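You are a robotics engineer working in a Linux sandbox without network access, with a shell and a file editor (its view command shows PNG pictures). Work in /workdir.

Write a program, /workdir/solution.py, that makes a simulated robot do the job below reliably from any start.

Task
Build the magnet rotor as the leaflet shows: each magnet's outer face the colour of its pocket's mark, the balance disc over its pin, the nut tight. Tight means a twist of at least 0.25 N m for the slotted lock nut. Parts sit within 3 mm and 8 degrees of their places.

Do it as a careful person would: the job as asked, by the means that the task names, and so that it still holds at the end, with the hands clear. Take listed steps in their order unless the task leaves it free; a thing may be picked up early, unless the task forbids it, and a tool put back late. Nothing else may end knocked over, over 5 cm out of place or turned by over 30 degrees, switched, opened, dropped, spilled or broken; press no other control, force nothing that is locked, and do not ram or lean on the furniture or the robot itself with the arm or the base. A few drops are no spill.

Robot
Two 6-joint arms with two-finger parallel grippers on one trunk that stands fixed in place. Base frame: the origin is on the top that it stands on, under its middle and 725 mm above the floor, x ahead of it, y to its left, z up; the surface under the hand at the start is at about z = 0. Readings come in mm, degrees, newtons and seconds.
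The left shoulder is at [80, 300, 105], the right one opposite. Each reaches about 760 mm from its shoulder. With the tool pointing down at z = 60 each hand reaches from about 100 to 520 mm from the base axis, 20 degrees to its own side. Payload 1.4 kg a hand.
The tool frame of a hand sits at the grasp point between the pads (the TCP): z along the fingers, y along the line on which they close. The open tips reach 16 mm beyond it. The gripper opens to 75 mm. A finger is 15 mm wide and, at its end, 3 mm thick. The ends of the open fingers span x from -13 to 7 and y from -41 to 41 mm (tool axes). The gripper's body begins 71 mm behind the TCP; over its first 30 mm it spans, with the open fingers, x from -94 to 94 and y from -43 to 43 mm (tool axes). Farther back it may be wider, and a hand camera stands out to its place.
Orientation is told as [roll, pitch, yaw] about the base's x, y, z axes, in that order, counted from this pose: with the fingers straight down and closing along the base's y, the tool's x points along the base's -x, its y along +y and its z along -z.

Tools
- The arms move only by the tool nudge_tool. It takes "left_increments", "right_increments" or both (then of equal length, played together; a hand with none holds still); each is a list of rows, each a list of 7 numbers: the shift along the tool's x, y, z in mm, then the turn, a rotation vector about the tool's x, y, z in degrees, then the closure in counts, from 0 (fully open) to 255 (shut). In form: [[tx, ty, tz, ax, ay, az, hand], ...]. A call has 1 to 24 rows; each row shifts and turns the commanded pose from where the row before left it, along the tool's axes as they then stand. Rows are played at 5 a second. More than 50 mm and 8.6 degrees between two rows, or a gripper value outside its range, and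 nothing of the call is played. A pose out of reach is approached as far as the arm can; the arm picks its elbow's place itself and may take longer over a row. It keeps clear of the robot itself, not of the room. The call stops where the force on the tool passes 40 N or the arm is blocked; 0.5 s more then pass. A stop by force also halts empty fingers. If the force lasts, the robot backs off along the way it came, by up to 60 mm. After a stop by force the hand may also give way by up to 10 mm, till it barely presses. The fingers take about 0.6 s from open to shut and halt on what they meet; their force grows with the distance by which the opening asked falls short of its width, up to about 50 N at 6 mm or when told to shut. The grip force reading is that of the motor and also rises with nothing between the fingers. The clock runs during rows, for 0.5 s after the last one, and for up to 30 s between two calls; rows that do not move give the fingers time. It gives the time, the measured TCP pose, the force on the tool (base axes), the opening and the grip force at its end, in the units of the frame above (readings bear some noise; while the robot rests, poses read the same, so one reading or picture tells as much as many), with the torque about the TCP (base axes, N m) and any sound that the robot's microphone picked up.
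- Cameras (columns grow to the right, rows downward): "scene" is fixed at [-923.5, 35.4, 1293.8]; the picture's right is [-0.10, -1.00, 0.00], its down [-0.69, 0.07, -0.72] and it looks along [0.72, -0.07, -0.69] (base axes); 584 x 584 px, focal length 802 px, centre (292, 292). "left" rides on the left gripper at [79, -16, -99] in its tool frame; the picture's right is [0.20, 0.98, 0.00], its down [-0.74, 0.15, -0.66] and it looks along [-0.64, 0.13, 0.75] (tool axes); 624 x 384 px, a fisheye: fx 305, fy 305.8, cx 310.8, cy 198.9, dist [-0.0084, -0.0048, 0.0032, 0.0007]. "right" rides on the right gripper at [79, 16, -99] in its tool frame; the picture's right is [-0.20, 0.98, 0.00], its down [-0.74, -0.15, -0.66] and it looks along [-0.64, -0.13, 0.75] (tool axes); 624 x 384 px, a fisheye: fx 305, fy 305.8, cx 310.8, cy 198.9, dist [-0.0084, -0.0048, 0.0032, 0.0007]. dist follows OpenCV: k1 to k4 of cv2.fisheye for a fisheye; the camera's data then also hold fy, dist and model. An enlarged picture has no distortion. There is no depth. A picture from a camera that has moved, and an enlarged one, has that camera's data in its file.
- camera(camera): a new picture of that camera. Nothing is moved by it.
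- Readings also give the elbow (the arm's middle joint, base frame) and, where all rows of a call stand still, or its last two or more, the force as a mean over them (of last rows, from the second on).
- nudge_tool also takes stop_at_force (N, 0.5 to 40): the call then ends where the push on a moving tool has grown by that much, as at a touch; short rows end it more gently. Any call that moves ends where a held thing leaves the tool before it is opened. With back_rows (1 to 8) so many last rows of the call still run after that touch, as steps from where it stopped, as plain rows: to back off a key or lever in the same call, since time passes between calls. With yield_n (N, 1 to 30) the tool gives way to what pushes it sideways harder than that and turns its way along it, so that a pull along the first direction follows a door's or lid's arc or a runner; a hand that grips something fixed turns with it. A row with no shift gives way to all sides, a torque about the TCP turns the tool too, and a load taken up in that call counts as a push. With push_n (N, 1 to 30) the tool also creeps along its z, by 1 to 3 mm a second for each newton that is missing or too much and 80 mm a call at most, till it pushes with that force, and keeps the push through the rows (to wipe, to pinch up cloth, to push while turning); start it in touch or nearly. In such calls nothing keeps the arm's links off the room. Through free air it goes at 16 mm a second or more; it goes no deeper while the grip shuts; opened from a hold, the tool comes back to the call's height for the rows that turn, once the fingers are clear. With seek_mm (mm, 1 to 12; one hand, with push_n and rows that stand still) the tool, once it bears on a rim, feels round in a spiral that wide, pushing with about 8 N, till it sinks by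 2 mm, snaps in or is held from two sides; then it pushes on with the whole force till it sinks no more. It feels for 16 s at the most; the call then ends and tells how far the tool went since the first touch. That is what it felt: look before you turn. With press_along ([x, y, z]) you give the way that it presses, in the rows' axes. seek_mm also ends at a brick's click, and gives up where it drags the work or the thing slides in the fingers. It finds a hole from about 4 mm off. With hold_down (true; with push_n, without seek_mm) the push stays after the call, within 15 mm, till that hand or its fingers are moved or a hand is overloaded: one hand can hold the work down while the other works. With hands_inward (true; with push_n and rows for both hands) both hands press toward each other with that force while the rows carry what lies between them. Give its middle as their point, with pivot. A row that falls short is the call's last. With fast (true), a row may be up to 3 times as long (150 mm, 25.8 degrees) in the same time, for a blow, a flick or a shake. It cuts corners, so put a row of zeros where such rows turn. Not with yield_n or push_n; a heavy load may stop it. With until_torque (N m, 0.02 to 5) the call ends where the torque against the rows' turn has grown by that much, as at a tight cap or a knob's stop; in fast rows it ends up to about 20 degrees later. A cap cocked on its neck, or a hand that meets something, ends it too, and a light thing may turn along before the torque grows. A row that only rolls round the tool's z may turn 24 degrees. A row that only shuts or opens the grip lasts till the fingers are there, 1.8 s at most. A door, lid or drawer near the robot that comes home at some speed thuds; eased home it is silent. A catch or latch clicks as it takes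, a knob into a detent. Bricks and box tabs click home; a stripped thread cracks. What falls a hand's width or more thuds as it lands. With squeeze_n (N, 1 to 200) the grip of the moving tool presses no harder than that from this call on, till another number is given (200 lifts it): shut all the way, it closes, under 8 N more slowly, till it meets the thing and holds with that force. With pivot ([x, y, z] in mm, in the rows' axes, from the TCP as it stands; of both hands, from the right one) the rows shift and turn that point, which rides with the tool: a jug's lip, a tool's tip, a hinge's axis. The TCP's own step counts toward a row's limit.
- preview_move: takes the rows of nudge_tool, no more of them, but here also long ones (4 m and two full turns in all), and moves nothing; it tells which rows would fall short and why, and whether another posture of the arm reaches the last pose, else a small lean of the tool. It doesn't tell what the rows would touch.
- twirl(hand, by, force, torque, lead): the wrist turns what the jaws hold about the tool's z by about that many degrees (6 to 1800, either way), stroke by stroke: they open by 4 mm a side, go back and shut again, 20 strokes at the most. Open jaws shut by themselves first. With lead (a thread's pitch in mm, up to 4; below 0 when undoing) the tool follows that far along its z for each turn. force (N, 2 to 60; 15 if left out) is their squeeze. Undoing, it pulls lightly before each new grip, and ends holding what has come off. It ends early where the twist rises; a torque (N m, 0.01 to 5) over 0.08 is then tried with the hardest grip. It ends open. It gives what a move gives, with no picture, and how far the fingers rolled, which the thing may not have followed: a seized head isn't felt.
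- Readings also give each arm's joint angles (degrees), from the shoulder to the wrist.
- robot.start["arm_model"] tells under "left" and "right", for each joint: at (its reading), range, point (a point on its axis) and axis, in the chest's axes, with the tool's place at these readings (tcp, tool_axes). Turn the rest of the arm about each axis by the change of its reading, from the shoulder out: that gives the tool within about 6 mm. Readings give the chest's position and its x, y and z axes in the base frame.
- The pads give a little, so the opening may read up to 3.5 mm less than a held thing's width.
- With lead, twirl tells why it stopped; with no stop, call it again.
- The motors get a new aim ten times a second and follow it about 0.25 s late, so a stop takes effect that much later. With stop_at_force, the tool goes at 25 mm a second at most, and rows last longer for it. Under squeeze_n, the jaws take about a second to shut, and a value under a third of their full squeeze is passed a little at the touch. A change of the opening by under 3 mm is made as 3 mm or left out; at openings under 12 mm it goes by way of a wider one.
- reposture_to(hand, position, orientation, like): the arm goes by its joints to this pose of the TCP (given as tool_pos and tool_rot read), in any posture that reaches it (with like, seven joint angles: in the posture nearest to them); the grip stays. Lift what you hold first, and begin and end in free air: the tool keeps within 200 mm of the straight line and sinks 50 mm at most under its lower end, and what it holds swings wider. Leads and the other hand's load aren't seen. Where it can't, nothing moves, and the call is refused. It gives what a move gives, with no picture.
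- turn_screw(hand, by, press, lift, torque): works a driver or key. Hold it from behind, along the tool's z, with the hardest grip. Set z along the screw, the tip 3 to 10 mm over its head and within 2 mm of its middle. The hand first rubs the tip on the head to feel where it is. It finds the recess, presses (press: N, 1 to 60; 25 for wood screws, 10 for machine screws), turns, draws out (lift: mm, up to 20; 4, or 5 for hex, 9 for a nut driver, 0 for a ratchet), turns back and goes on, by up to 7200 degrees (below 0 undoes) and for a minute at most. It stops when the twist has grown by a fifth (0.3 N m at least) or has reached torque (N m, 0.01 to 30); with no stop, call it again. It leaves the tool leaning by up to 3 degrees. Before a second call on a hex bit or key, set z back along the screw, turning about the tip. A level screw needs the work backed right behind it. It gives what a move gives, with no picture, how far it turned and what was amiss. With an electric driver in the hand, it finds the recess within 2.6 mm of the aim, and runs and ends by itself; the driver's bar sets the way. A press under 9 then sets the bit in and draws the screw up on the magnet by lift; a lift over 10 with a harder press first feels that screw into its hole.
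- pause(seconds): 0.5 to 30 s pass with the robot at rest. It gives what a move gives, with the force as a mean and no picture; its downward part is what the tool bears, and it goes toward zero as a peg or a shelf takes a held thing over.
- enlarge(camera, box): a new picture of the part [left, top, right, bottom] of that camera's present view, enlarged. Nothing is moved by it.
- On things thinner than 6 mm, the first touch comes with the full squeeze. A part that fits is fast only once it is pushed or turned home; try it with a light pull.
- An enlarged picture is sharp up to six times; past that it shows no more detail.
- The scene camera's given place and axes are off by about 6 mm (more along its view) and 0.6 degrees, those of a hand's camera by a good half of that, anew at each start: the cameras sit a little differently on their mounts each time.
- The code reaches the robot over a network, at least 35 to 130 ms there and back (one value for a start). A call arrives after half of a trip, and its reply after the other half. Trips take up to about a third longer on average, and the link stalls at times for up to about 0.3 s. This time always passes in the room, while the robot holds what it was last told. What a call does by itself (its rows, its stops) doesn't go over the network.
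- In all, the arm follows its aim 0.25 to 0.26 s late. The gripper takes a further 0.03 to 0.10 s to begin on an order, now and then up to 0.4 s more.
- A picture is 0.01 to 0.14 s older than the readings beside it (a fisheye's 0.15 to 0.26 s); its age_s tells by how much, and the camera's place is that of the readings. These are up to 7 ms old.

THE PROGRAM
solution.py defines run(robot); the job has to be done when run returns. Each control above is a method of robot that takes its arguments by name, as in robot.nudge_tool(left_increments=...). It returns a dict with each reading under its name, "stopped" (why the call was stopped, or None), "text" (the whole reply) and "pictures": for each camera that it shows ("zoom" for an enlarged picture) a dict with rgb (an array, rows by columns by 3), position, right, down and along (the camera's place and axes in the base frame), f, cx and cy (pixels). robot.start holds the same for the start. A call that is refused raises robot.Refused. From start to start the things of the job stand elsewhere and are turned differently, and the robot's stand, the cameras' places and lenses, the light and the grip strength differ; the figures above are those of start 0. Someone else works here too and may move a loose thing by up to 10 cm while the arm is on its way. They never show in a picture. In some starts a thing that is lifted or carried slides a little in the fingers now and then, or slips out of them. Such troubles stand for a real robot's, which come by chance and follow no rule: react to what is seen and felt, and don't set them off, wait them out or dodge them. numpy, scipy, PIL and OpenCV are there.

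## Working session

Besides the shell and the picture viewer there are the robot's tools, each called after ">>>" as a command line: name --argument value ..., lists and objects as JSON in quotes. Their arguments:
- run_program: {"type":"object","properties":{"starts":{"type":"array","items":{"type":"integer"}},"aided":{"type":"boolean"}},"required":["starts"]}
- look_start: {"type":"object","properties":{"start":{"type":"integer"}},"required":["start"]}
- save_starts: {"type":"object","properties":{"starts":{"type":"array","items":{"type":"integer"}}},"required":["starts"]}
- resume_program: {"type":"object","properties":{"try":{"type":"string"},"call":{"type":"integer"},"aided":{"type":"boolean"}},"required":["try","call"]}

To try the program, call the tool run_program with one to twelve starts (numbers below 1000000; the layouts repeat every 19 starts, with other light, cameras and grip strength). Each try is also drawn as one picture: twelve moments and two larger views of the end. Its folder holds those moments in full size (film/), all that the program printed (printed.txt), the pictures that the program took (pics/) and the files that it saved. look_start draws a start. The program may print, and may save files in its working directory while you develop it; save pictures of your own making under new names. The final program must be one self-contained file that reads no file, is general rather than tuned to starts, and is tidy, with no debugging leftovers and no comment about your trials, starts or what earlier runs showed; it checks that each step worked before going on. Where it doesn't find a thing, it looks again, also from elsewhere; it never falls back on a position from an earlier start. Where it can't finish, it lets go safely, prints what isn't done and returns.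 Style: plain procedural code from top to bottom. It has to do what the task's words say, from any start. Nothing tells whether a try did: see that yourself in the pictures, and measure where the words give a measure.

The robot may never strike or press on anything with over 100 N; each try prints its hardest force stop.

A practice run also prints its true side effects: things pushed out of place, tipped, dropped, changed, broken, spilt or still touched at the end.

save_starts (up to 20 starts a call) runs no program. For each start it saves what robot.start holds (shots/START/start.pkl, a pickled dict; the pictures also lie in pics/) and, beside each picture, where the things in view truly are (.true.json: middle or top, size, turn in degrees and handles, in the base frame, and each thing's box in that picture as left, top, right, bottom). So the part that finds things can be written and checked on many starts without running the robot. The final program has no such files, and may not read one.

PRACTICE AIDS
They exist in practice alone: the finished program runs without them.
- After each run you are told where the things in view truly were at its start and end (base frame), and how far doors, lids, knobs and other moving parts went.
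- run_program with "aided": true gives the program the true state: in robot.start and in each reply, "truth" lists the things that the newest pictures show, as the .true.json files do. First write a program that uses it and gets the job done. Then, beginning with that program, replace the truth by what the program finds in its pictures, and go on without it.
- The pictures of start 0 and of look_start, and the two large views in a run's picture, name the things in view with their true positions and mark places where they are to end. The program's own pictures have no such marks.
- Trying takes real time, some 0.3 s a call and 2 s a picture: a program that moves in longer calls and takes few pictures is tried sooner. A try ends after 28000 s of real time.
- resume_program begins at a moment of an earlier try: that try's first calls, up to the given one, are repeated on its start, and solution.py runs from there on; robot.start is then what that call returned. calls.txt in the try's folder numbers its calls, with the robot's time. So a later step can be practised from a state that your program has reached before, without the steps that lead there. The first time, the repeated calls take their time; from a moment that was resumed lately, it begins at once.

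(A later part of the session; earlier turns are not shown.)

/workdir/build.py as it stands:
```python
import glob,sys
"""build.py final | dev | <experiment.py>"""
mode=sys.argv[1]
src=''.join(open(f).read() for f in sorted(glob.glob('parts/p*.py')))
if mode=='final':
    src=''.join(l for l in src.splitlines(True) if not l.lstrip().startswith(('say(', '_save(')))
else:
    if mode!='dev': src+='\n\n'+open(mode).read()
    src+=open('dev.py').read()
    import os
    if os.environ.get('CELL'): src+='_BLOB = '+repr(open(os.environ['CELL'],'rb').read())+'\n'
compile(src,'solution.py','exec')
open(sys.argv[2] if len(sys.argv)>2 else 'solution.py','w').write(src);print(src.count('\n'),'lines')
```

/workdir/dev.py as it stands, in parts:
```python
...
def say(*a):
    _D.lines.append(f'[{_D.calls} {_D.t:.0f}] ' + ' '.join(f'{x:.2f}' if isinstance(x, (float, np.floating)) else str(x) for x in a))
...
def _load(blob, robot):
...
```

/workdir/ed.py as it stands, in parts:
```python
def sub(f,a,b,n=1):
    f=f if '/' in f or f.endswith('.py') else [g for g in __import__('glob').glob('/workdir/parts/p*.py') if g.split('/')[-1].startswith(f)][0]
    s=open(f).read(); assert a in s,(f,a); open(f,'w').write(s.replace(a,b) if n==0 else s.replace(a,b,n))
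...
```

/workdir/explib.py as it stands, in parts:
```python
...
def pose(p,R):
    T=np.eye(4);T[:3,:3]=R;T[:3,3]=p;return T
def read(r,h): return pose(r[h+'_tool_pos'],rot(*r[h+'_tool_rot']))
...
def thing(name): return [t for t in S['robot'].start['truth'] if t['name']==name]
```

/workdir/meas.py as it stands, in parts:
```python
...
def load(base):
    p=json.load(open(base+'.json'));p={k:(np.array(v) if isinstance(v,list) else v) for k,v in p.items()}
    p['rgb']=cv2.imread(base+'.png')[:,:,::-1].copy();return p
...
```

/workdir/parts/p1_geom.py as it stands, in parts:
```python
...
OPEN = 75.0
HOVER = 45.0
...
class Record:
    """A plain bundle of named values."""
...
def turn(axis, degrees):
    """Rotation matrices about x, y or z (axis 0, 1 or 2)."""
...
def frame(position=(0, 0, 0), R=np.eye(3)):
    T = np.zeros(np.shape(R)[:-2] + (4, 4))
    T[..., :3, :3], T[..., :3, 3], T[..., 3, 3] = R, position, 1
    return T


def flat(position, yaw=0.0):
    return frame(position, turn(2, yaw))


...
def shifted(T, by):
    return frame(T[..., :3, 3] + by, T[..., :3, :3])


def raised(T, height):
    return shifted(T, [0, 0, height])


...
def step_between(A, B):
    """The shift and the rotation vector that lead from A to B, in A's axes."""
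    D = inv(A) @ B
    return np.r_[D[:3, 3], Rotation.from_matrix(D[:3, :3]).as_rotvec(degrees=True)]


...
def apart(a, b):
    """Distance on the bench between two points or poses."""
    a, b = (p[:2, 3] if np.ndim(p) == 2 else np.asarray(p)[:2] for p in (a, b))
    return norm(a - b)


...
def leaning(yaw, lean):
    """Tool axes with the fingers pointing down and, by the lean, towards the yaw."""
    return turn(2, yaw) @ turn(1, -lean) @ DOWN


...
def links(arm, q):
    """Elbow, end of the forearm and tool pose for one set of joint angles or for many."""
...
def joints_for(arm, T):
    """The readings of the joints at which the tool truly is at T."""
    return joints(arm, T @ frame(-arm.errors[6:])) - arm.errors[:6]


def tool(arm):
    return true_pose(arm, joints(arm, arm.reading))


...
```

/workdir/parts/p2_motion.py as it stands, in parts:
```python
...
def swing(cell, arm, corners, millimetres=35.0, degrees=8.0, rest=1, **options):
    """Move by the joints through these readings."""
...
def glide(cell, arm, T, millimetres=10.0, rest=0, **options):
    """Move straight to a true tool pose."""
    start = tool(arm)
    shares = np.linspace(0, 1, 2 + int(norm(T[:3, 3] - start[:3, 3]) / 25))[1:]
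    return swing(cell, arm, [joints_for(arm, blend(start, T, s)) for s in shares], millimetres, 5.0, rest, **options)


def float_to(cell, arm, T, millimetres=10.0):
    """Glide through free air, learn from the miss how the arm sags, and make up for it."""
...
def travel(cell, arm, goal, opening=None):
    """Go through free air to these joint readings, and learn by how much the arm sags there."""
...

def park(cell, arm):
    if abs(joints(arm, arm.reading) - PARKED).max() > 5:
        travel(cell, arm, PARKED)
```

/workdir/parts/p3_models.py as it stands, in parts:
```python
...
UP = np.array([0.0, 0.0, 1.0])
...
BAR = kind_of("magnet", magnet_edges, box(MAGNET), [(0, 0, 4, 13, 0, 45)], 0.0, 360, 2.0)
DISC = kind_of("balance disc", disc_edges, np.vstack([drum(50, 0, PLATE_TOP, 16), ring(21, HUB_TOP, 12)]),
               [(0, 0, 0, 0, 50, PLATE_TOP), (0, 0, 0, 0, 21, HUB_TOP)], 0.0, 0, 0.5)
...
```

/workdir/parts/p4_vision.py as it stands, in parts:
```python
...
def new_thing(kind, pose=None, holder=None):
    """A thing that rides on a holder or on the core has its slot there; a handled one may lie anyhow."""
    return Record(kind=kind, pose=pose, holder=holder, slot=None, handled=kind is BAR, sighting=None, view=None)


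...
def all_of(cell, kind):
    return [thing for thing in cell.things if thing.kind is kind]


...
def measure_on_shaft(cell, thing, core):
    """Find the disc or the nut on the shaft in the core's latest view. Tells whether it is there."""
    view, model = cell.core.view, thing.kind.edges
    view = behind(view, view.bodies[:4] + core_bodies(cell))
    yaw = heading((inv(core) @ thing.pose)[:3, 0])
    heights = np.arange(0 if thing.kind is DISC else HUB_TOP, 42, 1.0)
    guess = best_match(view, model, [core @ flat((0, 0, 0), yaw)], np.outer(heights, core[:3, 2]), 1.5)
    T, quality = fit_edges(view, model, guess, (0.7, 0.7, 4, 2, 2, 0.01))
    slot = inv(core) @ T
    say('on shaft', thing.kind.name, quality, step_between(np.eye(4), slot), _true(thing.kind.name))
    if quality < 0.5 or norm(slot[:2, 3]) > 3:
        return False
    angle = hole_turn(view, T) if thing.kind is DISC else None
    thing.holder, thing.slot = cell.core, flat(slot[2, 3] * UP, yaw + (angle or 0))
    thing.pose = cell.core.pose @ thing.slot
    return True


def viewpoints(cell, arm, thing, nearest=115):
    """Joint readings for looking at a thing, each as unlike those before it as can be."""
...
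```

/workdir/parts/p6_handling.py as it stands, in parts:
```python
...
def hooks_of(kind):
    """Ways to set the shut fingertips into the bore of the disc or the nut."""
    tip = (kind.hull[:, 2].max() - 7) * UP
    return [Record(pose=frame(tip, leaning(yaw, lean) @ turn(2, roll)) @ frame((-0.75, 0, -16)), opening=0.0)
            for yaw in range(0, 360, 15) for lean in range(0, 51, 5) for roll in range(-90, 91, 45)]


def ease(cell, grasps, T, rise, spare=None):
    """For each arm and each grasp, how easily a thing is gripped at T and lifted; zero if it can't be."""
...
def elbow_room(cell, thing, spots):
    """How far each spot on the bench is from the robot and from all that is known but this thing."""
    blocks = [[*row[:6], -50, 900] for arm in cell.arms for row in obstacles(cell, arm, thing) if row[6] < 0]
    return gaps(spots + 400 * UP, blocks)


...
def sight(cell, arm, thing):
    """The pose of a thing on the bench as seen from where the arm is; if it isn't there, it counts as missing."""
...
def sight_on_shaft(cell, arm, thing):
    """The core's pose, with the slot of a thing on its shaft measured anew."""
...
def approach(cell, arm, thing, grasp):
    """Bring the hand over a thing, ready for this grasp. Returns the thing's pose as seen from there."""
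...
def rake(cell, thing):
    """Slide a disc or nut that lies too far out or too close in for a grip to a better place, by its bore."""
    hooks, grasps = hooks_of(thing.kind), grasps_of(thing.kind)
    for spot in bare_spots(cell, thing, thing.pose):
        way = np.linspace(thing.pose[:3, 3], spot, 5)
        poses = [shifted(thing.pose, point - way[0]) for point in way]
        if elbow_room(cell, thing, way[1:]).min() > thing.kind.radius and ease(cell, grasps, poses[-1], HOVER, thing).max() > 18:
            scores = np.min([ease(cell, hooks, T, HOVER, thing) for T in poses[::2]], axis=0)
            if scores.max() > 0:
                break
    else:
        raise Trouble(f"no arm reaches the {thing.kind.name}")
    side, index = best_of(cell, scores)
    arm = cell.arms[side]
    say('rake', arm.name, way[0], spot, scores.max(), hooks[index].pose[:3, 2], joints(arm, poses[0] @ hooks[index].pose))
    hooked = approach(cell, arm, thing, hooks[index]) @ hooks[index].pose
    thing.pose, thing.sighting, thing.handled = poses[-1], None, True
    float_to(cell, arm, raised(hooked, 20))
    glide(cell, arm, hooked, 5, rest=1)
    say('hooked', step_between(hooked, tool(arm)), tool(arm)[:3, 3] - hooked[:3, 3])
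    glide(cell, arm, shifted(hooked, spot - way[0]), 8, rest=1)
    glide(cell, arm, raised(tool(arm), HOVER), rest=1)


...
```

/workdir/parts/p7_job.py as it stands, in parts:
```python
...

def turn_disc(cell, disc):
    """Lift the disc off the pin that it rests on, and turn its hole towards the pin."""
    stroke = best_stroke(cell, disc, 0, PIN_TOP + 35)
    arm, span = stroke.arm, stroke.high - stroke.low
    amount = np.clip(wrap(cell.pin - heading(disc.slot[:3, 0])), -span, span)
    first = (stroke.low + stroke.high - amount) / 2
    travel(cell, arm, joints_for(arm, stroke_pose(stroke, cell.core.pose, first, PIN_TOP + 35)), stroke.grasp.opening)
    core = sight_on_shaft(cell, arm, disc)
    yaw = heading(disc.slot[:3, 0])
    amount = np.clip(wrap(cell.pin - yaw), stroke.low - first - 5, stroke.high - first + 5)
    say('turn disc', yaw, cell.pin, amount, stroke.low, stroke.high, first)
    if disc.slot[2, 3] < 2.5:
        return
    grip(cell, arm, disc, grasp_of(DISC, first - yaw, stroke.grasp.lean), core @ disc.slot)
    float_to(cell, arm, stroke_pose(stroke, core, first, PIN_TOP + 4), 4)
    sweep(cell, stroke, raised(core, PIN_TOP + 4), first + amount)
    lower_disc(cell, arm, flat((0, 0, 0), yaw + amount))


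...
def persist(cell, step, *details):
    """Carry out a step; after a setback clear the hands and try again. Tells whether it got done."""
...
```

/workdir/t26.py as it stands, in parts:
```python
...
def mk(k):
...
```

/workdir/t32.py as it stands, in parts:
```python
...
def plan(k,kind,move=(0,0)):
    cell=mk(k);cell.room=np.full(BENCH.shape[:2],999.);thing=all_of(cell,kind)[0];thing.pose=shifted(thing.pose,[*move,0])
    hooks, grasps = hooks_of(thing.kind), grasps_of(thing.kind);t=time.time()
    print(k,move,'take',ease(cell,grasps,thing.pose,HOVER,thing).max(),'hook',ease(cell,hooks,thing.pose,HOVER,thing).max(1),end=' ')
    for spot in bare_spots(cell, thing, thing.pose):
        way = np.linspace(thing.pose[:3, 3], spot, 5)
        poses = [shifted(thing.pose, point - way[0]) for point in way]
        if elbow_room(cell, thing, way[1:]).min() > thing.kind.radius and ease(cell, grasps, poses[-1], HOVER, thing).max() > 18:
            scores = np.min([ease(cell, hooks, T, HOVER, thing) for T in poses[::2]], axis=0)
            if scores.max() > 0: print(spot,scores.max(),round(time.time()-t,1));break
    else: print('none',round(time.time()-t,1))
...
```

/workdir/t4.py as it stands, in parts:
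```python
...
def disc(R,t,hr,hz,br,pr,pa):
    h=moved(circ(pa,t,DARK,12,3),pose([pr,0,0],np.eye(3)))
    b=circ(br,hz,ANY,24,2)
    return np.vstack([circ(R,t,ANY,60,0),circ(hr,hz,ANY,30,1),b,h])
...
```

```bash
cd /workdir && cat e6.py; ls runs/026_start7/cell*; cat ed.py; python - <<'E'
from t26 import *
cell=mk(18)
log,fits,moves=pickle.load(open('runs/026_start18/dev.pkl','rb'))[:3]
for m in moves:
    if 490<=m[0]<=494 or 510<=m[0]<=513 or 531<=m[0]<=534:
        arm=cell.arms[m[1]=='right']
        r=[l for l in log if l[0]==m[0]][0][3]
        print(m[0],m[1],'cmd',links(arm,m[5])[2][:3,3].round(),'read',links(arm,m[6])[2][:3,3].round(),r[m[1]+'_force'])
E
```

```text
def run(robot):
    cell = _load(_BLOB, robot)
    listen(cell, robot.start)
    nut = [t for t in cell.things if t.kind is NUT][0]
    s = best_stroke(cell, nut, (HUB_TOP, THREAD_TOP + 5)); arm = s.arm; say('stroke', arm.name, s.lean, s.low, s.high)
    g = grasp_of(NUT, s.high, s.lean)
    def M(): return _D.log[-1][3][arm.name + '_moment'], _D.log[-1][3][arm.name + '_force']
    for k in range(6):
        core = sight_core(cell, arm); t = _true('lock nut'); say('nut', t, [x for x in _D.truth if 'nut' in x['name']], _true('rotor core'), _true('balance disc')); h = t[0][0][2] - 6.5 - CORE_TOP
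        axis = core @ frame(h * UP)
        glide(cell, arm, axis @ g.pose, rest=1); settle(cell, arm, axis @ g.pose, 1.2)
        set_opening(cell, arm, 0); say('closed', arm.width, step_between(axis @ g.pose, tool(arm)), M())
        y0 = heading(tool(arm)[:3, 1])
        ok = sweep(cell, arm, axis, g, s.low - s.high, .8, pace=8 if k < 2 else 3, until_torque=.3)
        say('swept', ok, wrap(y0 - heading(tool(arm)[:3, 1])), M())
        if not ok:
            for j in range(14):
                c = measure(cell, arm, cell.core)
                say('  tight', wrap(y0 - heading(tool(arm)[:3, 1])), _true('lock nut'), _true('rotor core'), _true('balance disc'))
                yaw = heading((inv(axis) @ links(arm, joints(arm, arm.command) + arm.errors[:6])[2])[:3, 1]) - 90
                q = joints(arm, arm.command); q[5] -= 2
                play(cell, arm, [q], rest=2); say('  ', wrap(y0 - heading(tool(arm)[:3, 1])), wrap(y0 - heading(arm.command[:3, 1])), M())
            break
        set_opening(cell, arm, 52)
        sweep(cell, arm, axis, grasp_of(NUT, s.low, s.lean), s.high - s.low, rest=2)
    set_opening(cell, arm, 52)
    core = sight_core(cell, arm); say('nut', _true('lock nut'))
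runs/026_start7/cell1085.pkl
runs/026_start7/cell127.pkl
runs/026_start7/cell158.pkl
runs/026_start7/cell191.pkl
runs/026_start7/cell224.pkl
runs/026_start7/cell251.pkl
runs/026_start7/cell291.pkl
runs/026_start7/cell38.pkl
runs/026_start7/cell44.pkl
runs/026_start7/cell71.pkl
runs/026_start7/cell97.pkl
def sub(f,a,b,n=1):
    f=f if '/' in f or f.endswith('.py') else [g for g in __import__('glob').glob('/workdir/parts/p*.py') if g.split('/')[-1].startswith(f)][0]
    s=open(f).read(); assert a in s,(f,a); open(f,'w').write(s.replace(a,b) if n==0 else s.replace(a,b,n))
def redef(f,name,new):
    """replace a top-level def by new text"""
    import re,glob
    f=[g for g in glob.glob('/workdir/parts/p*.py') if g.split('/')[-1].startswith(f)][0]
    s=open(f).read(); a=s.index('\ndef '+name+'(')+1
    m=re.search(r'\n\n\n(?=\S)',s[a:]); b=a+m.start()+1 if m else len(s)
    open(f,'w').write(s[:a]+new.strip('\n')+'\n'+s[b:] if new.strip() else s[:a-2]+s[b:])
490 left cmd [668.   2.  30.] read [669.   4.  41.] [1.5, 0.2, 2.3]
491 left cmd [665.   5.  23.] read [668.   6.  35.] [-4.7, 3.2, 0.4]
492 left cmd [667.   3.   6.] read [671.   5.  20.] [1.5, 0.3, 2.1]
493 left cmd [566. -78.  19.] read [569. -76.  10.] [5.5, -3.7, -1.0]
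494 left cmd [570. -80.  63.] read [570. -77.  46.] [0.3, 1.4, -2.6]
510 left cmd [646. -11.  26.] read [649.  -8.  36.] [0.4, 0.7, 2.1]
511 left cmd [644. -14.   7.] read [648. -11.  21.] [3.2, -1.2, 1.4]
512 left cmd [562. -72.  20.] read [563. -68.  10.] [5.4, -2.9, -1.6]
513 left cmd [564. -71.  63.] read [563. -68.  46.] [-1.1, 0.8, -2.5]
531 left cmd [636. -19.  36.] read [636. -22.  44.] [-0.3, 0.7, 1.6]
532 left cmd [635. -18.  12.] read [636. -21.  24.] [-6.0, 2.8, 2.3]
533 left cmd [568. -68.  26.] read [580. -61.  28.] [7.0, -3.5, -1.0]
534 left cmd [580. -63.  82.] read [580. -60.  67.] [-0.8, 1.5, -2.8]
```

```bash
cd /workdir && python - <<'E'
from ed import *
sub('p6',"""    return [Record(pose=frame(tip, leaning(yaw, lean) @ turn(2, roll)) @ frame((-0.75, 0, -16)), opening=0.0)
""","""    return [Record(pose=frame(tip, leaning(yaw, lean) @ turn(2, roll)) @ frame((-0.75, 0, -16)), opening=0.0, lean=lean)
""")
sub('p6',"""    glide(cell, arm, hooked, 5, rest=1)
    say('hooked', step_between(hooked, tool(arm)), tool(arm)[:3, 3] - hooked[:3, 3])
    glide(cell, arm, shifted(hooked, spot - way[0]), 8, rest=1)
    glide(cell, arm, raised(tool(arm), HOVER), rest=1)
""","""    pressed = raised(hooked, -hooks[index].lean / 4)       # or leaning fingers would ride up over the rim
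    glide(cell, arm, pressed, 5, rest=1)
    say('hooked', step_between(hooked, tool(arm)), tool(arm)[:3, 3] - hooked[:3, 3])
    swing(cell, arm, [joints_for(arm, shifted(pressed, point - way[0])) for point in way], 8, rest=1)
    say('dragged', tool(arm)[:3, 3] - hooked[:3, 3] - spot + way[0])
    float_to(cell, arm, raised(shifted(hooked, spot - way[0]), HOVER))
    sight(cell, arm, thing)
""")
sub('p4',"""    thing.holder, thing.slot = cell.core, flat(slot[2, 3] * UP, yaw + (angle or 0))
""","""    thing.holder, thing.slot = cell.core, flat(slot[2, 3] * UP, yaw + (angle or 0))
    thing.hole_shows = angle is not None
""")
sub('p7','''def turn_disc(cell, disc):
    """Lift the disc off the pin that it rests on, and turn its hole towards the pin."""
''','''def find_hole(cell, disc):
    """Look at the disc on the shaft from one side after another until its hole shows."""
    arm = min(cell.arms, key=lambda arm: apart(arm.foot, cell.core.pose))
    for q in viewpoints(cell, arm, cell.core, 115 + 15 * cell.setbacks):
        travel(cell, arm, q, OPEN)
        sight_on_shaft(cell, arm, disc)
        if disc.hole_shows:
            return


def turn_disc(cell, disc):
    """Lift the disc off the pin that it rests on, and turn its hole towards the pin."""
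    if not disc.hole_shows:
        find_hole(cell, disc)
''')
sub('p4','''    return Record(kind=kind, pose=pose, holder=holder, slot=None, handled=kind is BAR, sighting=None, view=None)''',
'''    return Record(kind=kind, pose=pose, holder=holder, slot=None, handled=kind is BAR, sighting=None, view=None,
                  hole_shows=False)''')
E
cat > e9.py <<'E'
def run(robot):
    cell = _load(_BLOB, robot)
    for t in cell.things + cell.missing: vars(t).setdefault('hole_shows', False)
    steps = []
    for colour, pockets in (("red", (0, 2, 4, 6)), ("blue", (1, 3, 5, 7))):
        steps += [(f"{colour}-out magnet {count}", fit_magnet, pockets, count) for count in (1, 2, 3, 4)]
    steps += [("the balance disc", fit_disc), ("the lock nut", fit_nut)]
    while steps and persist(cell, *steps[0][1:]):
        steps.pop(0)
    undone = [step[0] for step in steps] + ["drawing the hands back"] * (not persist(cell, stand_clear))
    print("Not done: " + ", ".join(undone) + "." if undone else "The rotor is built.")
E
CELL=runs/026_start7/cell291.pkl python build.py e9.py; head -3 runs/026_start7/calls.txt | cut -c1-200; sed -n 289,293p runs/026_start7/calls.txt | cut -c1-120
```

```text
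1990 lines
1 1.9 s nudge_tool
2 4.7 s nudge_tool
3 6.4 s nudge_tool
289 446.2 s nudge_tool
290 448.2 s nudge_tool
291 448.2 s enlarge
292 454.7 s nudge_tool
293 454.7 s enlarge
```

```bash
cd /workdir && cp e9.py e10.py && python - <<'E'
s=open('e10.py').read()
s=s.replace("    steps = []\n","""    disc = all_of(cell, DISC)[0]; disc.pose = disc.pose @ flat((0, 0, 0), 130); disc.sighting = None
    global hole_turn
    real = hole_turn
    hole_turn = lambda view, T: real(view, T) if T[2, 3] > 80 else None
    steps = []
""")
open('e10.py','w').write(s)
E
CELL=runs/026_start7/cell291.pkl python build.py e10.py
```

```text
1994 lines
```

>>> resume_program --try "026_start7" --call 291 --aided true

```text
start 7: the program ran to its end; ended at 849 s after 199 calls; force stops 0; side effects: none; picture: runs/027_start7/film.png
truly, at the start (base frame, mm): rotor magnet middle [244.0, -7.0, 27.0], turned -107.0 degrees; rotor magnet middle [306.0, -26.0, 27.0], turned 73.0 degrees; rotor magnet middle [230.0, -53.0, 27.0], turned -107.0 degrees; rotor magnet middle [292.0, -72.0, 27.0], turned -107.0 degrees; rotor magnet middle [208.0, -327.0, 27.0], turned 76.0 degrees; rotor magnet middle [270.0, -342.0, 27.0], turned -104.0 degrees; rotor magnet middle [197.0, -374.0, 27.0], turned -104.0 degrees; rotor magnet middle [259.0, -389.0, 27.0], turned 76.0 degrees; balance disc middle [258.0, 204.0, 9.0], turned -57.0 degrees; slotted lock nut middle [137.0, -252.0, 7.0], turned 103.0 degrees; rotor core middle [270.0, -200.0, 84.0], turned -90.0 degrees; magnet holder middle [233.0, -358.0, 10.0], turned -104.0 degrees; leaflet middle [547.0, -126.0, 133.0], turned -97.0 degrees; magnet holder middle [268.0, -39.0, 10.0], turned -107.0 degrees; oil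 seal middle [571.0, -654.0, 8.0], turned 24.0 degrees
truly, at the end (base frame, mm): rotor magnet middle [268.0, -244.0, 76.0], turned -93.0 degrees; rotor magnet middle [300.0, -233.0, 76.0], turned 132.0 degrees; balance disc middle [270.0, -200.0, 108.0], turned -93.0 degrees; slotted lock nut middle [270.0, -200.0, 124.0], turned -63.0 degrees; rotor core middle [270.0, -200.0, 84.0], turned -93.0 degrees; magnet holder middle [233.0, -358.0, 10.0], turned -104.0 degrees; leaflet middle [547.0, -126.0, 133.0], turned -97.0 degrees; magnet holder middle [268.0, -39.0, 10.0], turned -107.0 degrees
Setback: the right arm was stopped on its way.
Setback: the right arm finds no clear way.
The rotor is built.
```

```bash
cd /workdir && grep -vE "\] (spot|fit|slots|pin|float|pockets|line up|  seen|swept|on shaft lock|grip) " runs/027_start7/dev.txt | cut -c1-260 | head -60
```

```text
[0 0] fetch 31.00 28.00 22.00
[0 0] pick balance disc right [262.9 204.4   0. ] lean 30 width 42.00
[1 454] travel right [66.1 50.6 46.3 56.4 19.1 34.4] [ 0.7  0.8 -0.9  0.7  0.2  1.3] [-0.8  4.4 -0.4 -3.2  0.2 -1. ]
[14 476] travel right [ 37.4 -16.4 102.6  79.2 -26.2 -63.9] [-1.1  0.6  1.2 -0.6 -2.6 -0.6] [ -0.8  -8.1  -8.1 -13.4   0.2  -1. ]
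[15 476] slid? 0.13 [-0.3 -0.  -0.2 -0.2  0.3  0. ] 0.79 [ 6.5 -0.   9.   0.3 -4.4 -0. ]
[24 486] enter 0 [0. 0. 0.] [  0.7   0.5 -11.1   0.1  -0.4  -0. ]
[30 494] on shaft balance disc 0.81 [ 0.4  0.1  7.3 -0.8 -3.6 30. ] [([270.0, -200.0, 115.0], 172.0, 3, [103.0, 128.0])]
[30 494] hole 0.03 0.03 112.50
[31 499] travel right [28.1 -4.5 98.3 79.2  2.6 15. ] [-1.   1.7  1.4 -0.5  0.5  1.2] [-0.8 -8.1 -0.5 -3.2  0.2 -1. ]
[32 499] on shaft balance disc 0.89 [ 0.3 -0.   7.9 -0.1 -3.2 30. ] [([270.0, -200.0, 115.0], 172.0, 3, [103.0, 128.0])]
[32 499] hole 0.27 0.03 229.00
[32 499] turn disc -99.42 0 72.49 305 470 402.51
[44 518] on shaft balance disc 0.87 [  0.5  -0.3   7.5   0.5  -2.7 -27.2] [([270.0, -200.0, 115.0], -116.0, 3, [103.0, 128.0])]
[44 518] hole 0.22 0.08 1.00
[45 526] travel right [24.5 -4.3 98.1 79.1  0.4 -9.7] [-1.8  1.8  1.1 -0.7 -0.4  0. ] [-0.8 -6.3  0.5 -3.2  0.2 -1. ]
[46 526] on shaft balance disc 0.91 [  0.3  -0.1   7.8   0.2  -3.2 -26.4] [([270.0, -200.0, 115.0], -116.0, 3, [103.0, 128.0])]
[46 526] hole 0.02 0.01 159.50
[46 526] turn disc -26.40 0 26.40 305 470 374.30
[53 535] slid? 0.47 [ 0.3 -0.2  0.1  0.6 -0.  -0. ] 0.95 [ 1.6 -0.   0.1  1.2 -3.1  0. ]
[57 544] lower 0 [ 0.3  0.6 -0.2  0.2 -0.1 -0.1] [([270.0, -200.0, 108.0], -90.0, 0, [99.0, 117.0])]
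[61 549] on shaft balance disc 0.93 [-0.1  0.2  0.1  0.3 -0.  -0.1] [([270.0, -200.0, 108.0], -90.0, 0, [99.0, 117.0])]
[61 549] hole 0.03 0.02 245.00
[61 549] fetch 0.00 28.00 0.00
[61 549] rake right [ 133.  -253.3    0. ] [156.   8.   0.] 19.19 [-0.2 -0.1 -1. ] [ 43.1 -19.1 146.3  65.9   7.3  61.4]
[62 552] !! nudge_tool stopped in row 5 (right hand): the held thing left the tool; the commanded pose is now the measured one ['stopped in row 5 (right hand): the held thing left the tool; the commanded pose is now the measured one']
[62 552] travel right [ 44.2 -22.6 137.4  76.2   8.6  62.1] [ 0.9  0.8 -0.1  0.6 -0.   0.3] [-1.8 -4.1  0.5 -3.2  0.2 -1. ]
[62 552] SETBACK the right arm was stopped on its way
[62 552] fetch 0.00 28.00 0.00
[62 552] rake right [ 133.  -253.3    0. ] [156.   8.   0.] 19.19 [-0.2 -0.1 -1. ] [ 43.1 -19.1 146.3  65.9   7.3  61.4]
[63 558] travel right [ 44.2 -22.6 137.4  76.2   8.6  62.1] [ 2.4  1.5  0.7 -0.3  0.6  1.2] [-1.8 -4.1  0.5 -3.2  0.2 -1. ]
[66 562] hooked [-0.5  0.8 -0.5 -0.  -0.2  0. ] [-0.7  0.3  0.7]
[68 571] dragged [-1.7 -4.2  2.9]
[70 573] fetch 30.56 28.00 28.00
[70 573] pick lock nut right [148.7   2.8   3.9] lean 10 width 38.00
[70 573] SETBACK the right arm finds no clear way
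[71 577] fetch 30.56 28.00 28.00
[71 577] pick lock nut right [148.7   2.8   3.9] lean 10 width 38.00
[73 585] travel right [ 76.6   9.9 105.6  63.7  12.1 104.1] [ 1.6  2.1  0.8 -0.7  0.6  0. ] [ 0.4 -3.3  0.5 -3.2  0.2 -1. ]
[84 602] travel right [26.4 -8.2 96.2 79.9  2.   4.2] [ 0.2  1.9  0.1 -0.   0.5 -0.6] [ 1.  -4.1  0.  -2.3  0.2 -1. ]
[90 609] enter 0 [0. 0. 0.] [  0.9  -0.6 -13.2  -0.2   0.1   0. ]
[92 612] nut down [  -0.4    0.3   23.1    0.5    0.5 -149.9] [([270.0, -200.0, 130.0], -46.0, 0, [123.0, 136.0])]
[95 616] stroke right 5 300 470
[96 622] travel right [ 33.1  -8.5 102.1  83.4   6.2  78.4] [ 0.5  1.6  0.6 -0.   0.6  0.5] [ 1.   0.6  0.5 -3.2  0.2 -1. ]
[197 849] travel right [  0. -25.  75.  84.   0.   0.] [-0.6  0.  -2.7  0.7 -0.5 -1.6] [ 1.   2.2  0.5 -3.2  0.2 -1. ]
```

```bash
cd /workdir && python - <<'E'
from ed import *
sub('p6',"""        way = np.linspace(thing.pose[:3, 3], spot, 5)
        poses = [shifted(thing.pose, point - way[0]) for point in way]
        if elbow_room(cell, thing, way[1:]).min() > thing.kind.radius and ease(cell, grasps, poses[-1], HOVER, thing).max() > 18:
            scores = np.min([ease(cell, hooks, T, HOVER, thing) for T in poses[::2]], axis=0)
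""","""        way = np.linspace(thing.pose[:3, 3], spot, 13)
        poses, room = [shifted(thing.pose, point - way[0]) for point in way], elbow_room(cell, thing, way)
        if room.min() >= min(room[0], thing.kind.radius) and ease(cell, grasps, poses[-1], HOVER, thing).max() > 18:
            scores = np.min([ease(cell, hooks, T, HOVER, thing) for T in poses[::4]], axis=0)
""")
sub('p6',"""    hooked = approach(cell, arm, thing, hooks[index]) @ hooks[index].pose
""","""    park(cell, arm)
    hooked = approach(cell, arm, thing, hooks[index]) @ hooks[index].pose
""")
E
python build.py dev
cat > st.sh <<'E'
#!/bin/bash
# st.sh NNN : short overview of each start of a run
for d in runs/$1_start*; do echo "== $d"; grep -E "SETBACK|!!|\] rake|stage|put down|enter [2-9]|turn disc|lower -?[36]" $d/dev.txt | sed -E 's/; the commanded.*//' | cut -c1-150 | head -${2:-14}; done
E
chmod +x st.sh
```

```text
1977 lines
```

>>> run_program --starts '[40,62,44,49,50,51,54,55]' --aided true

```text
start 40: the program ran to its end; ended at 852 s after 482 calls; force stops 0; side effects: none; picture: runs/028_start40/film.png
truly, at the start (base frame, mm): rotor magnet middle [218.0, -5.0, 27.0], turned -36.0 degrees; rotor magnet middle [256.0, 47.0, 27.0], turned 144.0 degrees; rotor magnet middle [257.0, -33.0, 27.0], turned -36.0 degrees; rotor magnet middle [295.0, 19.0, 27.0], turned -36.0 degrees; rotor magnet middle [413.0, -253.0, 27.0], turned 122.0 degrees; rotor magnet middle [467.0, -218.0, 27.0], turned -58.0 degrees; rotor magnet middle [439.0, -293.0, 27.0], turned -58.0 degrees; rotor magnet middle [493.0, -259.0, 27.0], turned 122.0 degrees; balance disc middle [106.0, 86.0, 9.0], turned -40.0 degrees; slotted lock nut middle [648.0, -248.0, 7.0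], turned 61.0 degrees; magnet holder middle [453.0, -256.0, 10.0], turned -58.0 degrees; rotor core middle [332.0, -163.0, 84.0], turned -45.0 degrees; leaflet middle [540.0, 114.0, 133.0], turned -51.0 degrees; magnet holder middle [256.0, 7.0, 10.0], turned -36.0 degrees
truly, at the end (base frame, mm): rotor magnet middle [330.0, -206.0, 76.0], turned 86.0 degrees; rotor magnet middle [362.0, -195.0, 76.0], turned -47.0 degrees; rotor magnet middle [366.0, -133.0, 76.0], turned 42.0 degrees; rotor magnet middle [335.0, -119.0, 76.0], turned -92.0 degrees; rotor magnet middle [303.0, -130.0, 76.0], turned 132.0 degrees; rotor magnet middle [288.0, -161.0, 76.0], turned -3.0 degrees; rotor magnet middle [376.0, -165.0, 76.0], turned 177.0 degrees; rotor magnet middle [300.0, -192.0, 76.0], turned -138.0 degrees; balance disc middle [333.0, -163.0, 108.0], turned -48.0 degrees; slotted lock nut middle [332.0, -163.0, 124.0], turned 92.0 degrees; rotor core middle [332.0, -163.0, 84.0], turned -48.0 degrees; magnet holder middle [453.0, -256.0, 10.0], turned -58.0 degrees; leaflet middle [540.0, 114.0, 133.0], turned -51.0 degrees
Setback: the magnet slipped out of the fingers.
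Setback: the magnet slipped out of the fingers.
The rotor is built.

start 62: the program ran to its end; ended at 1250 s after 866 calls; force stops 0; side effects: none; picture: runs/028_start62/film.png
truly, at the start (base frame, mm): rotor magnet middle [203.0, -150.0, 27.0], turned -12.0 degrees; rotor magnet middle [216.0, -87.0, 27.0], turned 168.0 degrees; rotor magnet middle [250.0, -159.0, 27.0], turned -12.0 degrees; rotor magnet middle [263.0, -97.0, 27.0], turned -12.0 degrees; rotor magnet middle [534.0, -299.0, 27.0], turned 115.0 degrees; rotor magnet middle [592.0, -272.0, 27.0], turned -65.0 degrees; rotor magnet middle [554.0, -342.0, 27.0], turned -65.0 degrees; rotor magnet middle [612.0, -315.0, 27.0], turned 115.0 degrees; balance disc middle [148.0, 63.0, 9.0], turned 82.0 degrees; slotted lock nut middle [504.0, -403.0, 7.0], turned 71.0 degrees; leaflet middle [539.0, 49.0, 133.0], turned -44.0 degrees; rotor core middle [403.0, -233.0, 84.0], turned -45.0 degrees; magnet holder middle [233.0, -123.0, 10.0], turned -12.0 degrees
truly, at the end (base frame, mm): rotor magnet middle [436.0, -204.0, 76.0], turned 42.0 degrees; rotor magnet middle [370.0, -263.0, 76.0], turned -138.0 degrees; rotor magnet middle [359.0, -231.0, 76.0], turned -3.0 degrees; rotor magnet middle [373.0, -201.0, 76.0], turned 133.0 degrees; rotor magnet middle [447.0, -236.0, 76.0], turned 177.0 degrees; rotor magnet middle [405.0, -189.0, 76.0], turned -93.0 degrees; rotor magnet middle [432.0, -266.0, 76.0], turned -47.0 degrees; rotor magnet middle [400.0, -278.0, 76.0], turned 87.0 degrees; balance disc middle [403.0, -233.0, 108.0], turned -48.0 degrees; slotted lock nut middle [403.0, -234.0, 124.0], turned 65.0 degrees; rotor core middle [403.0, -234.0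, 84.0], turned -48.0 degrees; magnet holder middle [233.0, -123.0, 10.0], turned -12.0 degrees
Setback: the magnet does not go in.
Setback: the magnet does not go in.
Setback: the fingers did not close on the magnet.
Setback: the lock nut slipped out of the fingers.
The rotor is built.

start 44: the program ran to its end; ended at 561 s after 375 calls; force stops 0; side effects: none; picture: runs/028_start44/film.png
truly, at the start (base frame, mm): rotor magnet middle [118.0, -29.0, 27.0], turned -74.0 degrees; rotor magnet middle [180.0, -12.0, 27.0], turned 106.0 degrees; rotor magnet middle [131.0, -75.0, 27.0], turned -74.0 degrees; rotor magnet middle [193.0, -58.0, 27.0], turned -74.0 degrees; rotor magnet middle [392.0, -306.0, 27.0], turned 116.0 degrees; rotor magnet middle [449.0, -277.0, 27.0], turned -64.0 degrees; rotor magnet middle [414.0, -349.0, 27.0], turned -64.0 degrees; rotor magnet middle [471.0, -320.0, 27.0], turned 116.0 degrees; balance disc middle [150.0, 173.0, 9.0], turned 43.0 degrees; slotted lock nut middle [490.0, -414.0, 7.0], turned 98.0 degrees; magnet holder middle [431.0, -313.0, 10.0], turned -64.0 degrees; rotor core middle [297.0, -198.0, 84.0], turned -45.0 degrees; leaflet middle [444.0, -16.0, 133.0], turned -36.0 degrees; magnet holder middle [156.0, -43.0, 10.0], turned -74.0 degrees
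truly, at the end (base frame, mm): rotor magnet middle [266.0, -167.0, 76.0], turned 135.0 degrees; rotor magnet middle [297.0, -154.0, 76.0], turned -90.0 degrees; rotor magnet middle [328.0, -167.0, 76.0], turned 45.0 degrees; rotor magnet middle [328.0, -229.0, 76.0], turned -45.0 degrees; rotor magnet middle [297.0, -242.0, 76.0], turned 90.0 degrees; rotor magnet middle [266.0, -229.0, 76.0], turned -135.0 degrees; rotor magnet middle [253.0, -198.0, 76.0], turned 0.0 degrees; rotor magnet middle [341.0, -198.0, 76.0], turned 180.0 degrees; balance disc middle [150.0, 173.0, 9.0], turned 43.0 degrees; slotted lock nut middle [490.0, -414.0, 7.0], turned 98.0 degrees; rotor core middle [297.0, -198.0, 84.0], turned -45.0 degrees; magnet holder middle [431.0, -313.0, 10.0], turned -64.0 degrees; leaflet middle [444.0, -16.0, 133.0], turned -36.0 degrees; magnet holder middle [156.0, -43.0, 10.0], turned -74.0 degrees
Setback: the right arm finds no clear way.
Setback: the right arm finds no clear way.
Setback: the right arm finds no clear way.
Setback: the right arm finds no clear way.
Setback: the right arm finds no clear way.
Setback: the right arm finds no clear way.
Setback: the right arm finds no clear way.
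Setback: the right arm finds no clear way.
Not done: the balance disc, the lock nut.

start 49: the program ran to its end; ended at 901 s after 544 calls; force stops 0; side effects: none; picture: runs/028_start49/film.png
truly, at the start (base frame, mm): rotor magnet middle [200.0, 4.0, 27.0], turned -20.0 degrees; rotor magnet middle [223.0, 64.0, 27.0], turned 160.0 degrees; rotor magnet middle [245.0, -13.0, 27.0], turned -20.0 degrees; rotor magnet middle [268.0, 47.0, 27.0], turned -20.0 degrees; rotor magnet middle [383.0, -333.0, 27.0], turned 102.0 degrees; rotor magnet middle [445.0, -320.0, 27.0], turned -78.0 degrees; rotor magnet middle [393.0, -380.0, 27.0], turned -78.0 degrees; rotor magnet middle [455.0, -367.0, 27.0], turned 102.0 degrees; balance disc middle [155.0, 195.0, 9.0], turned 161.0 degrees; slotted lock nut middle [442.0, -123.0, 7.0], turned -108.0 degrees; magnet holder middle [419.0, -350.0, 10.0], turned -78.0 degrees; rotor core middle [332.0, -163.0, 84.0], turned -45.0 degrees; leaflet middle [496.0, 94.0, 133.0], turned -33.0 degrees; magnet holder middle [234.0, 25.0, 10.0], turned -20.0 degrees
truly, at the end (base frame, mm): rotor magnet middle [365.0, -133.0, 76.0], turned 42.0 degrees; rotor magnet middle [303.0, -130.0, 76.0], turned 132.0 degrees; rotor magnet middle [335.0, -119.0, 76.0], turned -94.0 degrees; rotor magnet middle [362.0, -195.0, 76.0], turned -48.0 degrees; rotor magnet middle [289.0, -160.0, 76.0], turned -2.0 degrees; rotor magnet middle [299.0, -192.0, 76.0], turned -138.0 degrees; rotor magnet middle [330.0, -207.0, 76.0], turned 87.0 degrees; rotor magnet middle [376.0, -165.0, 76.0], turned 178.0 degrees; balance disc middle [333.0, -162.0, 108.0], turned -47.0 degrees; slotted lock nut middle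 [332.0, -163.0, 124.0], turned -79.0 degrees; rotor core middle [332.0, -163.0, 84.0], turned -48.0 degrees; magnet holder middle [419.0, -350.0, 10.0], turned -78.0 degrees; leaflet middle [496.0, 94.0, 133.0], turned -33.0 degrees; magnet holder middle [234.0, 25.0, 10.0], turned -20.0 degrees
Setback: the magnet sits badly in the fingers.
The rotor is built.

start 50: the program ran to its end; ended at 258 s after 117 calls; force stops 0; side effects: none; picture: runs/028_start50/film.png
truly, at the start (base frame, mm): rotor magnet middle [285.0, -121.0, 27.0], turned -41.0 degrees; rotor magnet middle [327.0, -72.0, 27.0], turned 139.0 degrees; rotor magnet middle [321.0, -152.0, 27.0], turned -41.0 degrees; rotor magnet middle [363.0, -104.0, 27.0], turned -41.0 degrees; rotor magnet middle [443.0, -402.0, 27.0], turned 130.0 degrees; rotor magnet middle [492.0, -360.0, 27.0], turned -50.0 degrees; rotor magnet middle [474.0, -438.0, 27.0], turned -50.0 degrees; rotor magnet middle [523.0, -397.0, 27.0], turned 130.0 degrees; balance disc middle [189.0, -7.0, 9.0], turned -151.0 degrees; slotted lock nut middle [662.0, -212.0, 7.0], turned -69.0 degrees; rotor core middle [403.0, -233.0, 84.0], turned -45.0 degrees; magnet holder middle [483.0, -399.0, 10.0], turned -50.0 degrees; magnet holder middle [324.0, -112.0, 10.0], turned -41.0 degrees; leaflet middle [513.0, 54.0, 133.0], turned -54.0 degrees
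truly, at the end (base frame, mm): rotor magnet middle [285.0, -121.0, 27.0], turned -41.0 degrees; rotor magnet middle [327.0, -72.0, 27.0], turned 141.0 degrees; rotor magnet middle [321.0, -152.0, 27.0], turned -41.0 degrees; rotor magnet middle [350.0, -88.0, 23.0], turned -140.0 degrees; rotor magnet middle [443.0, -402.0, 27.0], turned 130.0 degrees; rotor magnet middle [492.0, -360.0, 27.0], turned -50.0 degrees; rotor magnet middle [474.0, -438.0, 27.0], turned -50.0 degrees; rotor magnet middle [523.0, -397.0, 27.0], turned 130.0 degrees; balance disc middle [189.0, -7.0, 9.0], turned -151.0 degrees; slotted lock nut middle [662.0, -212.0, 7.0], turned -69.0 degrees; rotor core middle [403.0, -233.0, 84.0], turned -45.0 degrees; magnet holder middle [324.0, -112.0, 10.0], turned -41.0 degrees; magnet holder middle [483.0, -399.0, 10.0], turned -50.0 degrees; leaflet middle [513.0, 54.0, 133.0], turned -54.0 degrees
Setback: the magnet slipped out of the fingers.
Setback: the magnet is not where it was.
Setback: the magnet is not where it was.
Setback: the magnet is not where it was.
Setback: the magnet is not where it was.
Setback: the magnet is not where it was.
Setback: the magnet is not where it was.
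Setback: the magnet is not where it was.
Not done: red-out magnet 1, red-out magnet 2, red-out magnet 3, red-out magnet 4, blue-out magnet 1, blue-out magnet 2, blue-out magnet 3, blue-out magnet 4, the balance disc, the lock nut.

start 51: the program ran to its end; ended at 781 s after 469 calls; force stops 0; side effects: none; picture: runs/028_start51/film.png
truly, at the start (base frame, mm): rotor magnet middle [350.0, 373.0, 27.0], turned -103.0 degrees; rotor magnet middle [412.0, 359.0, 27.0], turned 77.0 degrees; rotor magnet middle [339.0, 327.0, 27.0], turned -103.0 degrees; rotor magnet middle [401.0, 312.0, 27.0], turned -103.0 degrees; rotor magnet middle [105.0, 127.0, 27.0], turned 66.0 degrees; rotor magnet middle [164.0, 102.0, 27.0], turned -114.0 degrees; rotor magnet middle [86.0, 83.0, 27.0], turned -114.0 degrees; rotor magnet middle [144.0, 58.0, 27.0], turned 66.0 degrees; balance disc middle [538.0, 450.0, 9.0], turned -35.0 degrees; slotted lock nut middle [379.0, 16.0, 7.0], turned -58.0 degrees; magnet holder middle [376.0, 343.0, 10.0], turned -103.0 degrees; rotor core middle [332.0, 163.0, 84.0], turned -135.0 degrees; oil seal middle [224.0, -371.0, 8.0], turned -21.0 degrees; oil seal middle [280.0, -427.0, 8.0], turned 62.0 degrees; oil seal middle [170.0, -425.0, 8.0], turned 145.0 degrees; rotor bench stock tray middle [198.0, -453.0, 23.0], turned -135.0 degrees
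truly, at the end (base frame, mm): rotor magnet middle [303.0, 195.0, 76.0], turned 133.0 degrees; rotor magnet middle [365.0, 192.0, 76.0], turned 42.0 degrees; rotor magnet middle [335.0, 207.0, 76.0], turned -93.0 degrees; rotor magnet middle [288.0, 165.0, 76.0], turned -4.0 degrees; rotor magnet middle [362.0, 130.0, 76.0], turned -48.0 degrees; rotor magnet middle [330.0, 119.0, 76.0], turned 87.0 degrees; rotor magnet middle [300.0, 133.0, 76.0], turned -138.0 degrees; rotor magnet middle [376.0, 161.0, 76.0], turned 176.0 degrees; balance disc middle [333.0, 163.0, 108.0], turned -139.0 degrees; slotted lock nut middle [332.0, 163.0, 124.0], turned -29.0 degrees; rotor core middle [332.0, 163.0, 84.0], turned -138.0 degrees; oil seal middle [224.0, -371.0, 8.0], turned -21.0 degrees; magnet holder middle [376.0, 343.0, 10.0], turned -103.0 degrees; oil seal middle [280.0, -427.0, 8.0], turned 62.0 degrees; oil seal middle [170.0, -425.0, 8.0], turned 145.0 degrees; rotor bench stock tray middle [198.0, -453.0, 23.0], turned -135.0 degrees
The rotor is built.

start 54: the program ran to its end; ended at 893 s after 567 calls; force stops 0; side effects: none; picture: runs/028_start54/film.png
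truly, at the start (base frame, mm): rotor magnet middle [267.0, -120.0, 27.0], turned -19.0 degrees; rotor magnet middle [288.0, -59.0, 27.0], turned 161.0 degrees; rotor magnet middle [313.0, -135.0, 27.0], turned -19.0 degrees; rotor magnet middle [334.0, -75.0, 27.0], turned -19.0 degrees; rotor magnet middle [498.0, -368.0, 27.0], turned 159.0 degrees; rotor magnet middle [521.0, -308.0, 27.0], turned -21.0 degrees; rotor magnet middle [543.0, -385.0, 27.0], turned -21.0 degrees; rotor magnet middle [566.0, -325.0, 27.0], turned 159.0 degrees; balance disc middle [191.0, 121.0, 9.0], turned -142.0 degrees; slotted lock nut middle [266.0, -394.0, 7.0], turned 150.0 degrees; rotor core middle [403.0, -233.0, 84.0], turned -45.0 degrees; magnet holder middle [532.0, -346.0, 10.0], turned -21.0 degrees; magnet holder middle [300.0, -97.0, 10.0], turned -19.0 degrees; leaflet middle [597.0, -7.0, 133.0], turned -62.0 degrees
truly, at the end (base frame, mm): rotor magnet middle [374.0, -201.0, 76.0], turned 131.0 degrees; rotor magnet middle [401.0, -277.0, 76.0], turned 87.0 degrees; rotor magnet middle [435.0, -204.0, 76.0], turned 42.0 degrees; rotor magnet middle [405.0, -190.0, 76.0], turned -93.0 degrees; rotor magnet middle [370.0, -263.0, 76.0], turned -137.0 degrees; rotor magnet middle [432.0, -266.0, 76.0], turned -48.0 degrees; rotor magnet middle [359.0, -231.0, 76.0], turned -3.0 degrees; rotor magnet middle [447.0, -236.0, 76.0], turned 177.0 degrees; balance disc middle [403.0, -234.0, 108.0], turned -48.0 degrees; slotted lock nut middle [403.0, -234.0, 124.0], turned 32.0 degrees; rotor core middle [403.0, -234.0, 84.0], turned -48.0 degrees; magnet holder middle [300.0, -97.0, 10.0], turned -19.0 degrees; magnet holder middle [532.0, -346.0, 10.0],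 turned -21.0 degrees
The rotor is built.

start 55: the program ran to its end; ended at 1114 s after 719 calls; force stops 0; side effects: none; picture: runs/028_start55/film.png
truly, at the start (base frame, mm): rotor magnet middle [472.0, 304.0, 27.0], turned -108.0 degrees; rotor magnet middle [533.0, 284.0, 27.0], turned 72.0 degrees; rotor magnet middle [457.0, 258.0, 27.0], turned -108.0 degrees; rotor magnet middle [518.0, 238.0, 27.0], turned -108.0 degrees; rotor magnet middle [250.0, 42.0, 27.0], turned 36.0 degrees; rotor magnet middle [288.0, -10.0, 27.0], turned -144.0 degrees; rotor magnet middle [212.0, 13.0, 27.0], turned -144.0 degrees; rotor magnet middle [250.0, -38.0, 27.0], turned 36.0 degrees; balance disc middle [578.0, 456.0, 9.0], turned 79.0 degrees; slotted lock nut middle [103.0, -1.0, 7.0], turned -164.0 degrees; rotor core middle [332.0, 163.0, 84.0], turned -135.0 degrees; magnet holder middle [495.0, 271.0, 10.0], turned -108.0 degrees; oil seal middle [224.0, -371.0, 8.0], turned -21.0 degrees; oil seal middle [280.0, -427.0, 8.0], turned 62.0 degrees; oil seal middle [170.0, -425.0, 8.0], turned 145.0 degrees; rotor bench stock tray middle [198.0, -453.0, 23.0], turned -135.0 degrees
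truly, at the end (base frame, mm): rotor magnet middle [303.0, 195.0, 76.0], turned 132.0 degrees; rotor magnet middle [334.0, 206.0, 76.0], turned -93.0 degrees; rotor magnet middle [288.0, 165.0, 76.0], turned -4.0 degrees; rotor magnet middle [376.0, 160.0, 76.0], turned 177.0 degrees; rotor magnet middle [362.0, 130.0, 76.0], turned -48.0 degrees; rotor magnet middle [300.0, 133.0, 76.0], turned -138.0 degrees; rotor magnet middle [365.0, 192.0, 76.0], turned 43.0 degrees; rotor magnet middle [330.0, 119.0, 76.0], turned 88.0 degrees; balance disc middle [332.0, 163.0, 108.0], turned -139.0 degrees; slotted lock nut middle [332.0, 163.0, 124.0], turned 13.0 degrees; rotor core middle [332.0, 163.0, 84.0], turned -138.0 degrees; oil seal middle [224.0, -371.0, 8.0], turned -21.0 degrees; oil seal middle [280.0, -427.0, 8.0], turned 62.0 degrees; oil seal middle [170.0, -425.0, 8.0], turned 145.0 degrees; rotor bench stock tray middle [198.0, -453.0, 23.0], turned -135.0 degrees; oil seal middle [226.0, -480.0, 8.0], turned -132.0 degrees
Setback: the magnet sticks in its pocket.
Setback: the left arm finds no clear way.
Setback: the left arm finds no clear way.
Setback: the fingers did not close on the lock nut.
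The rotor is built.
```

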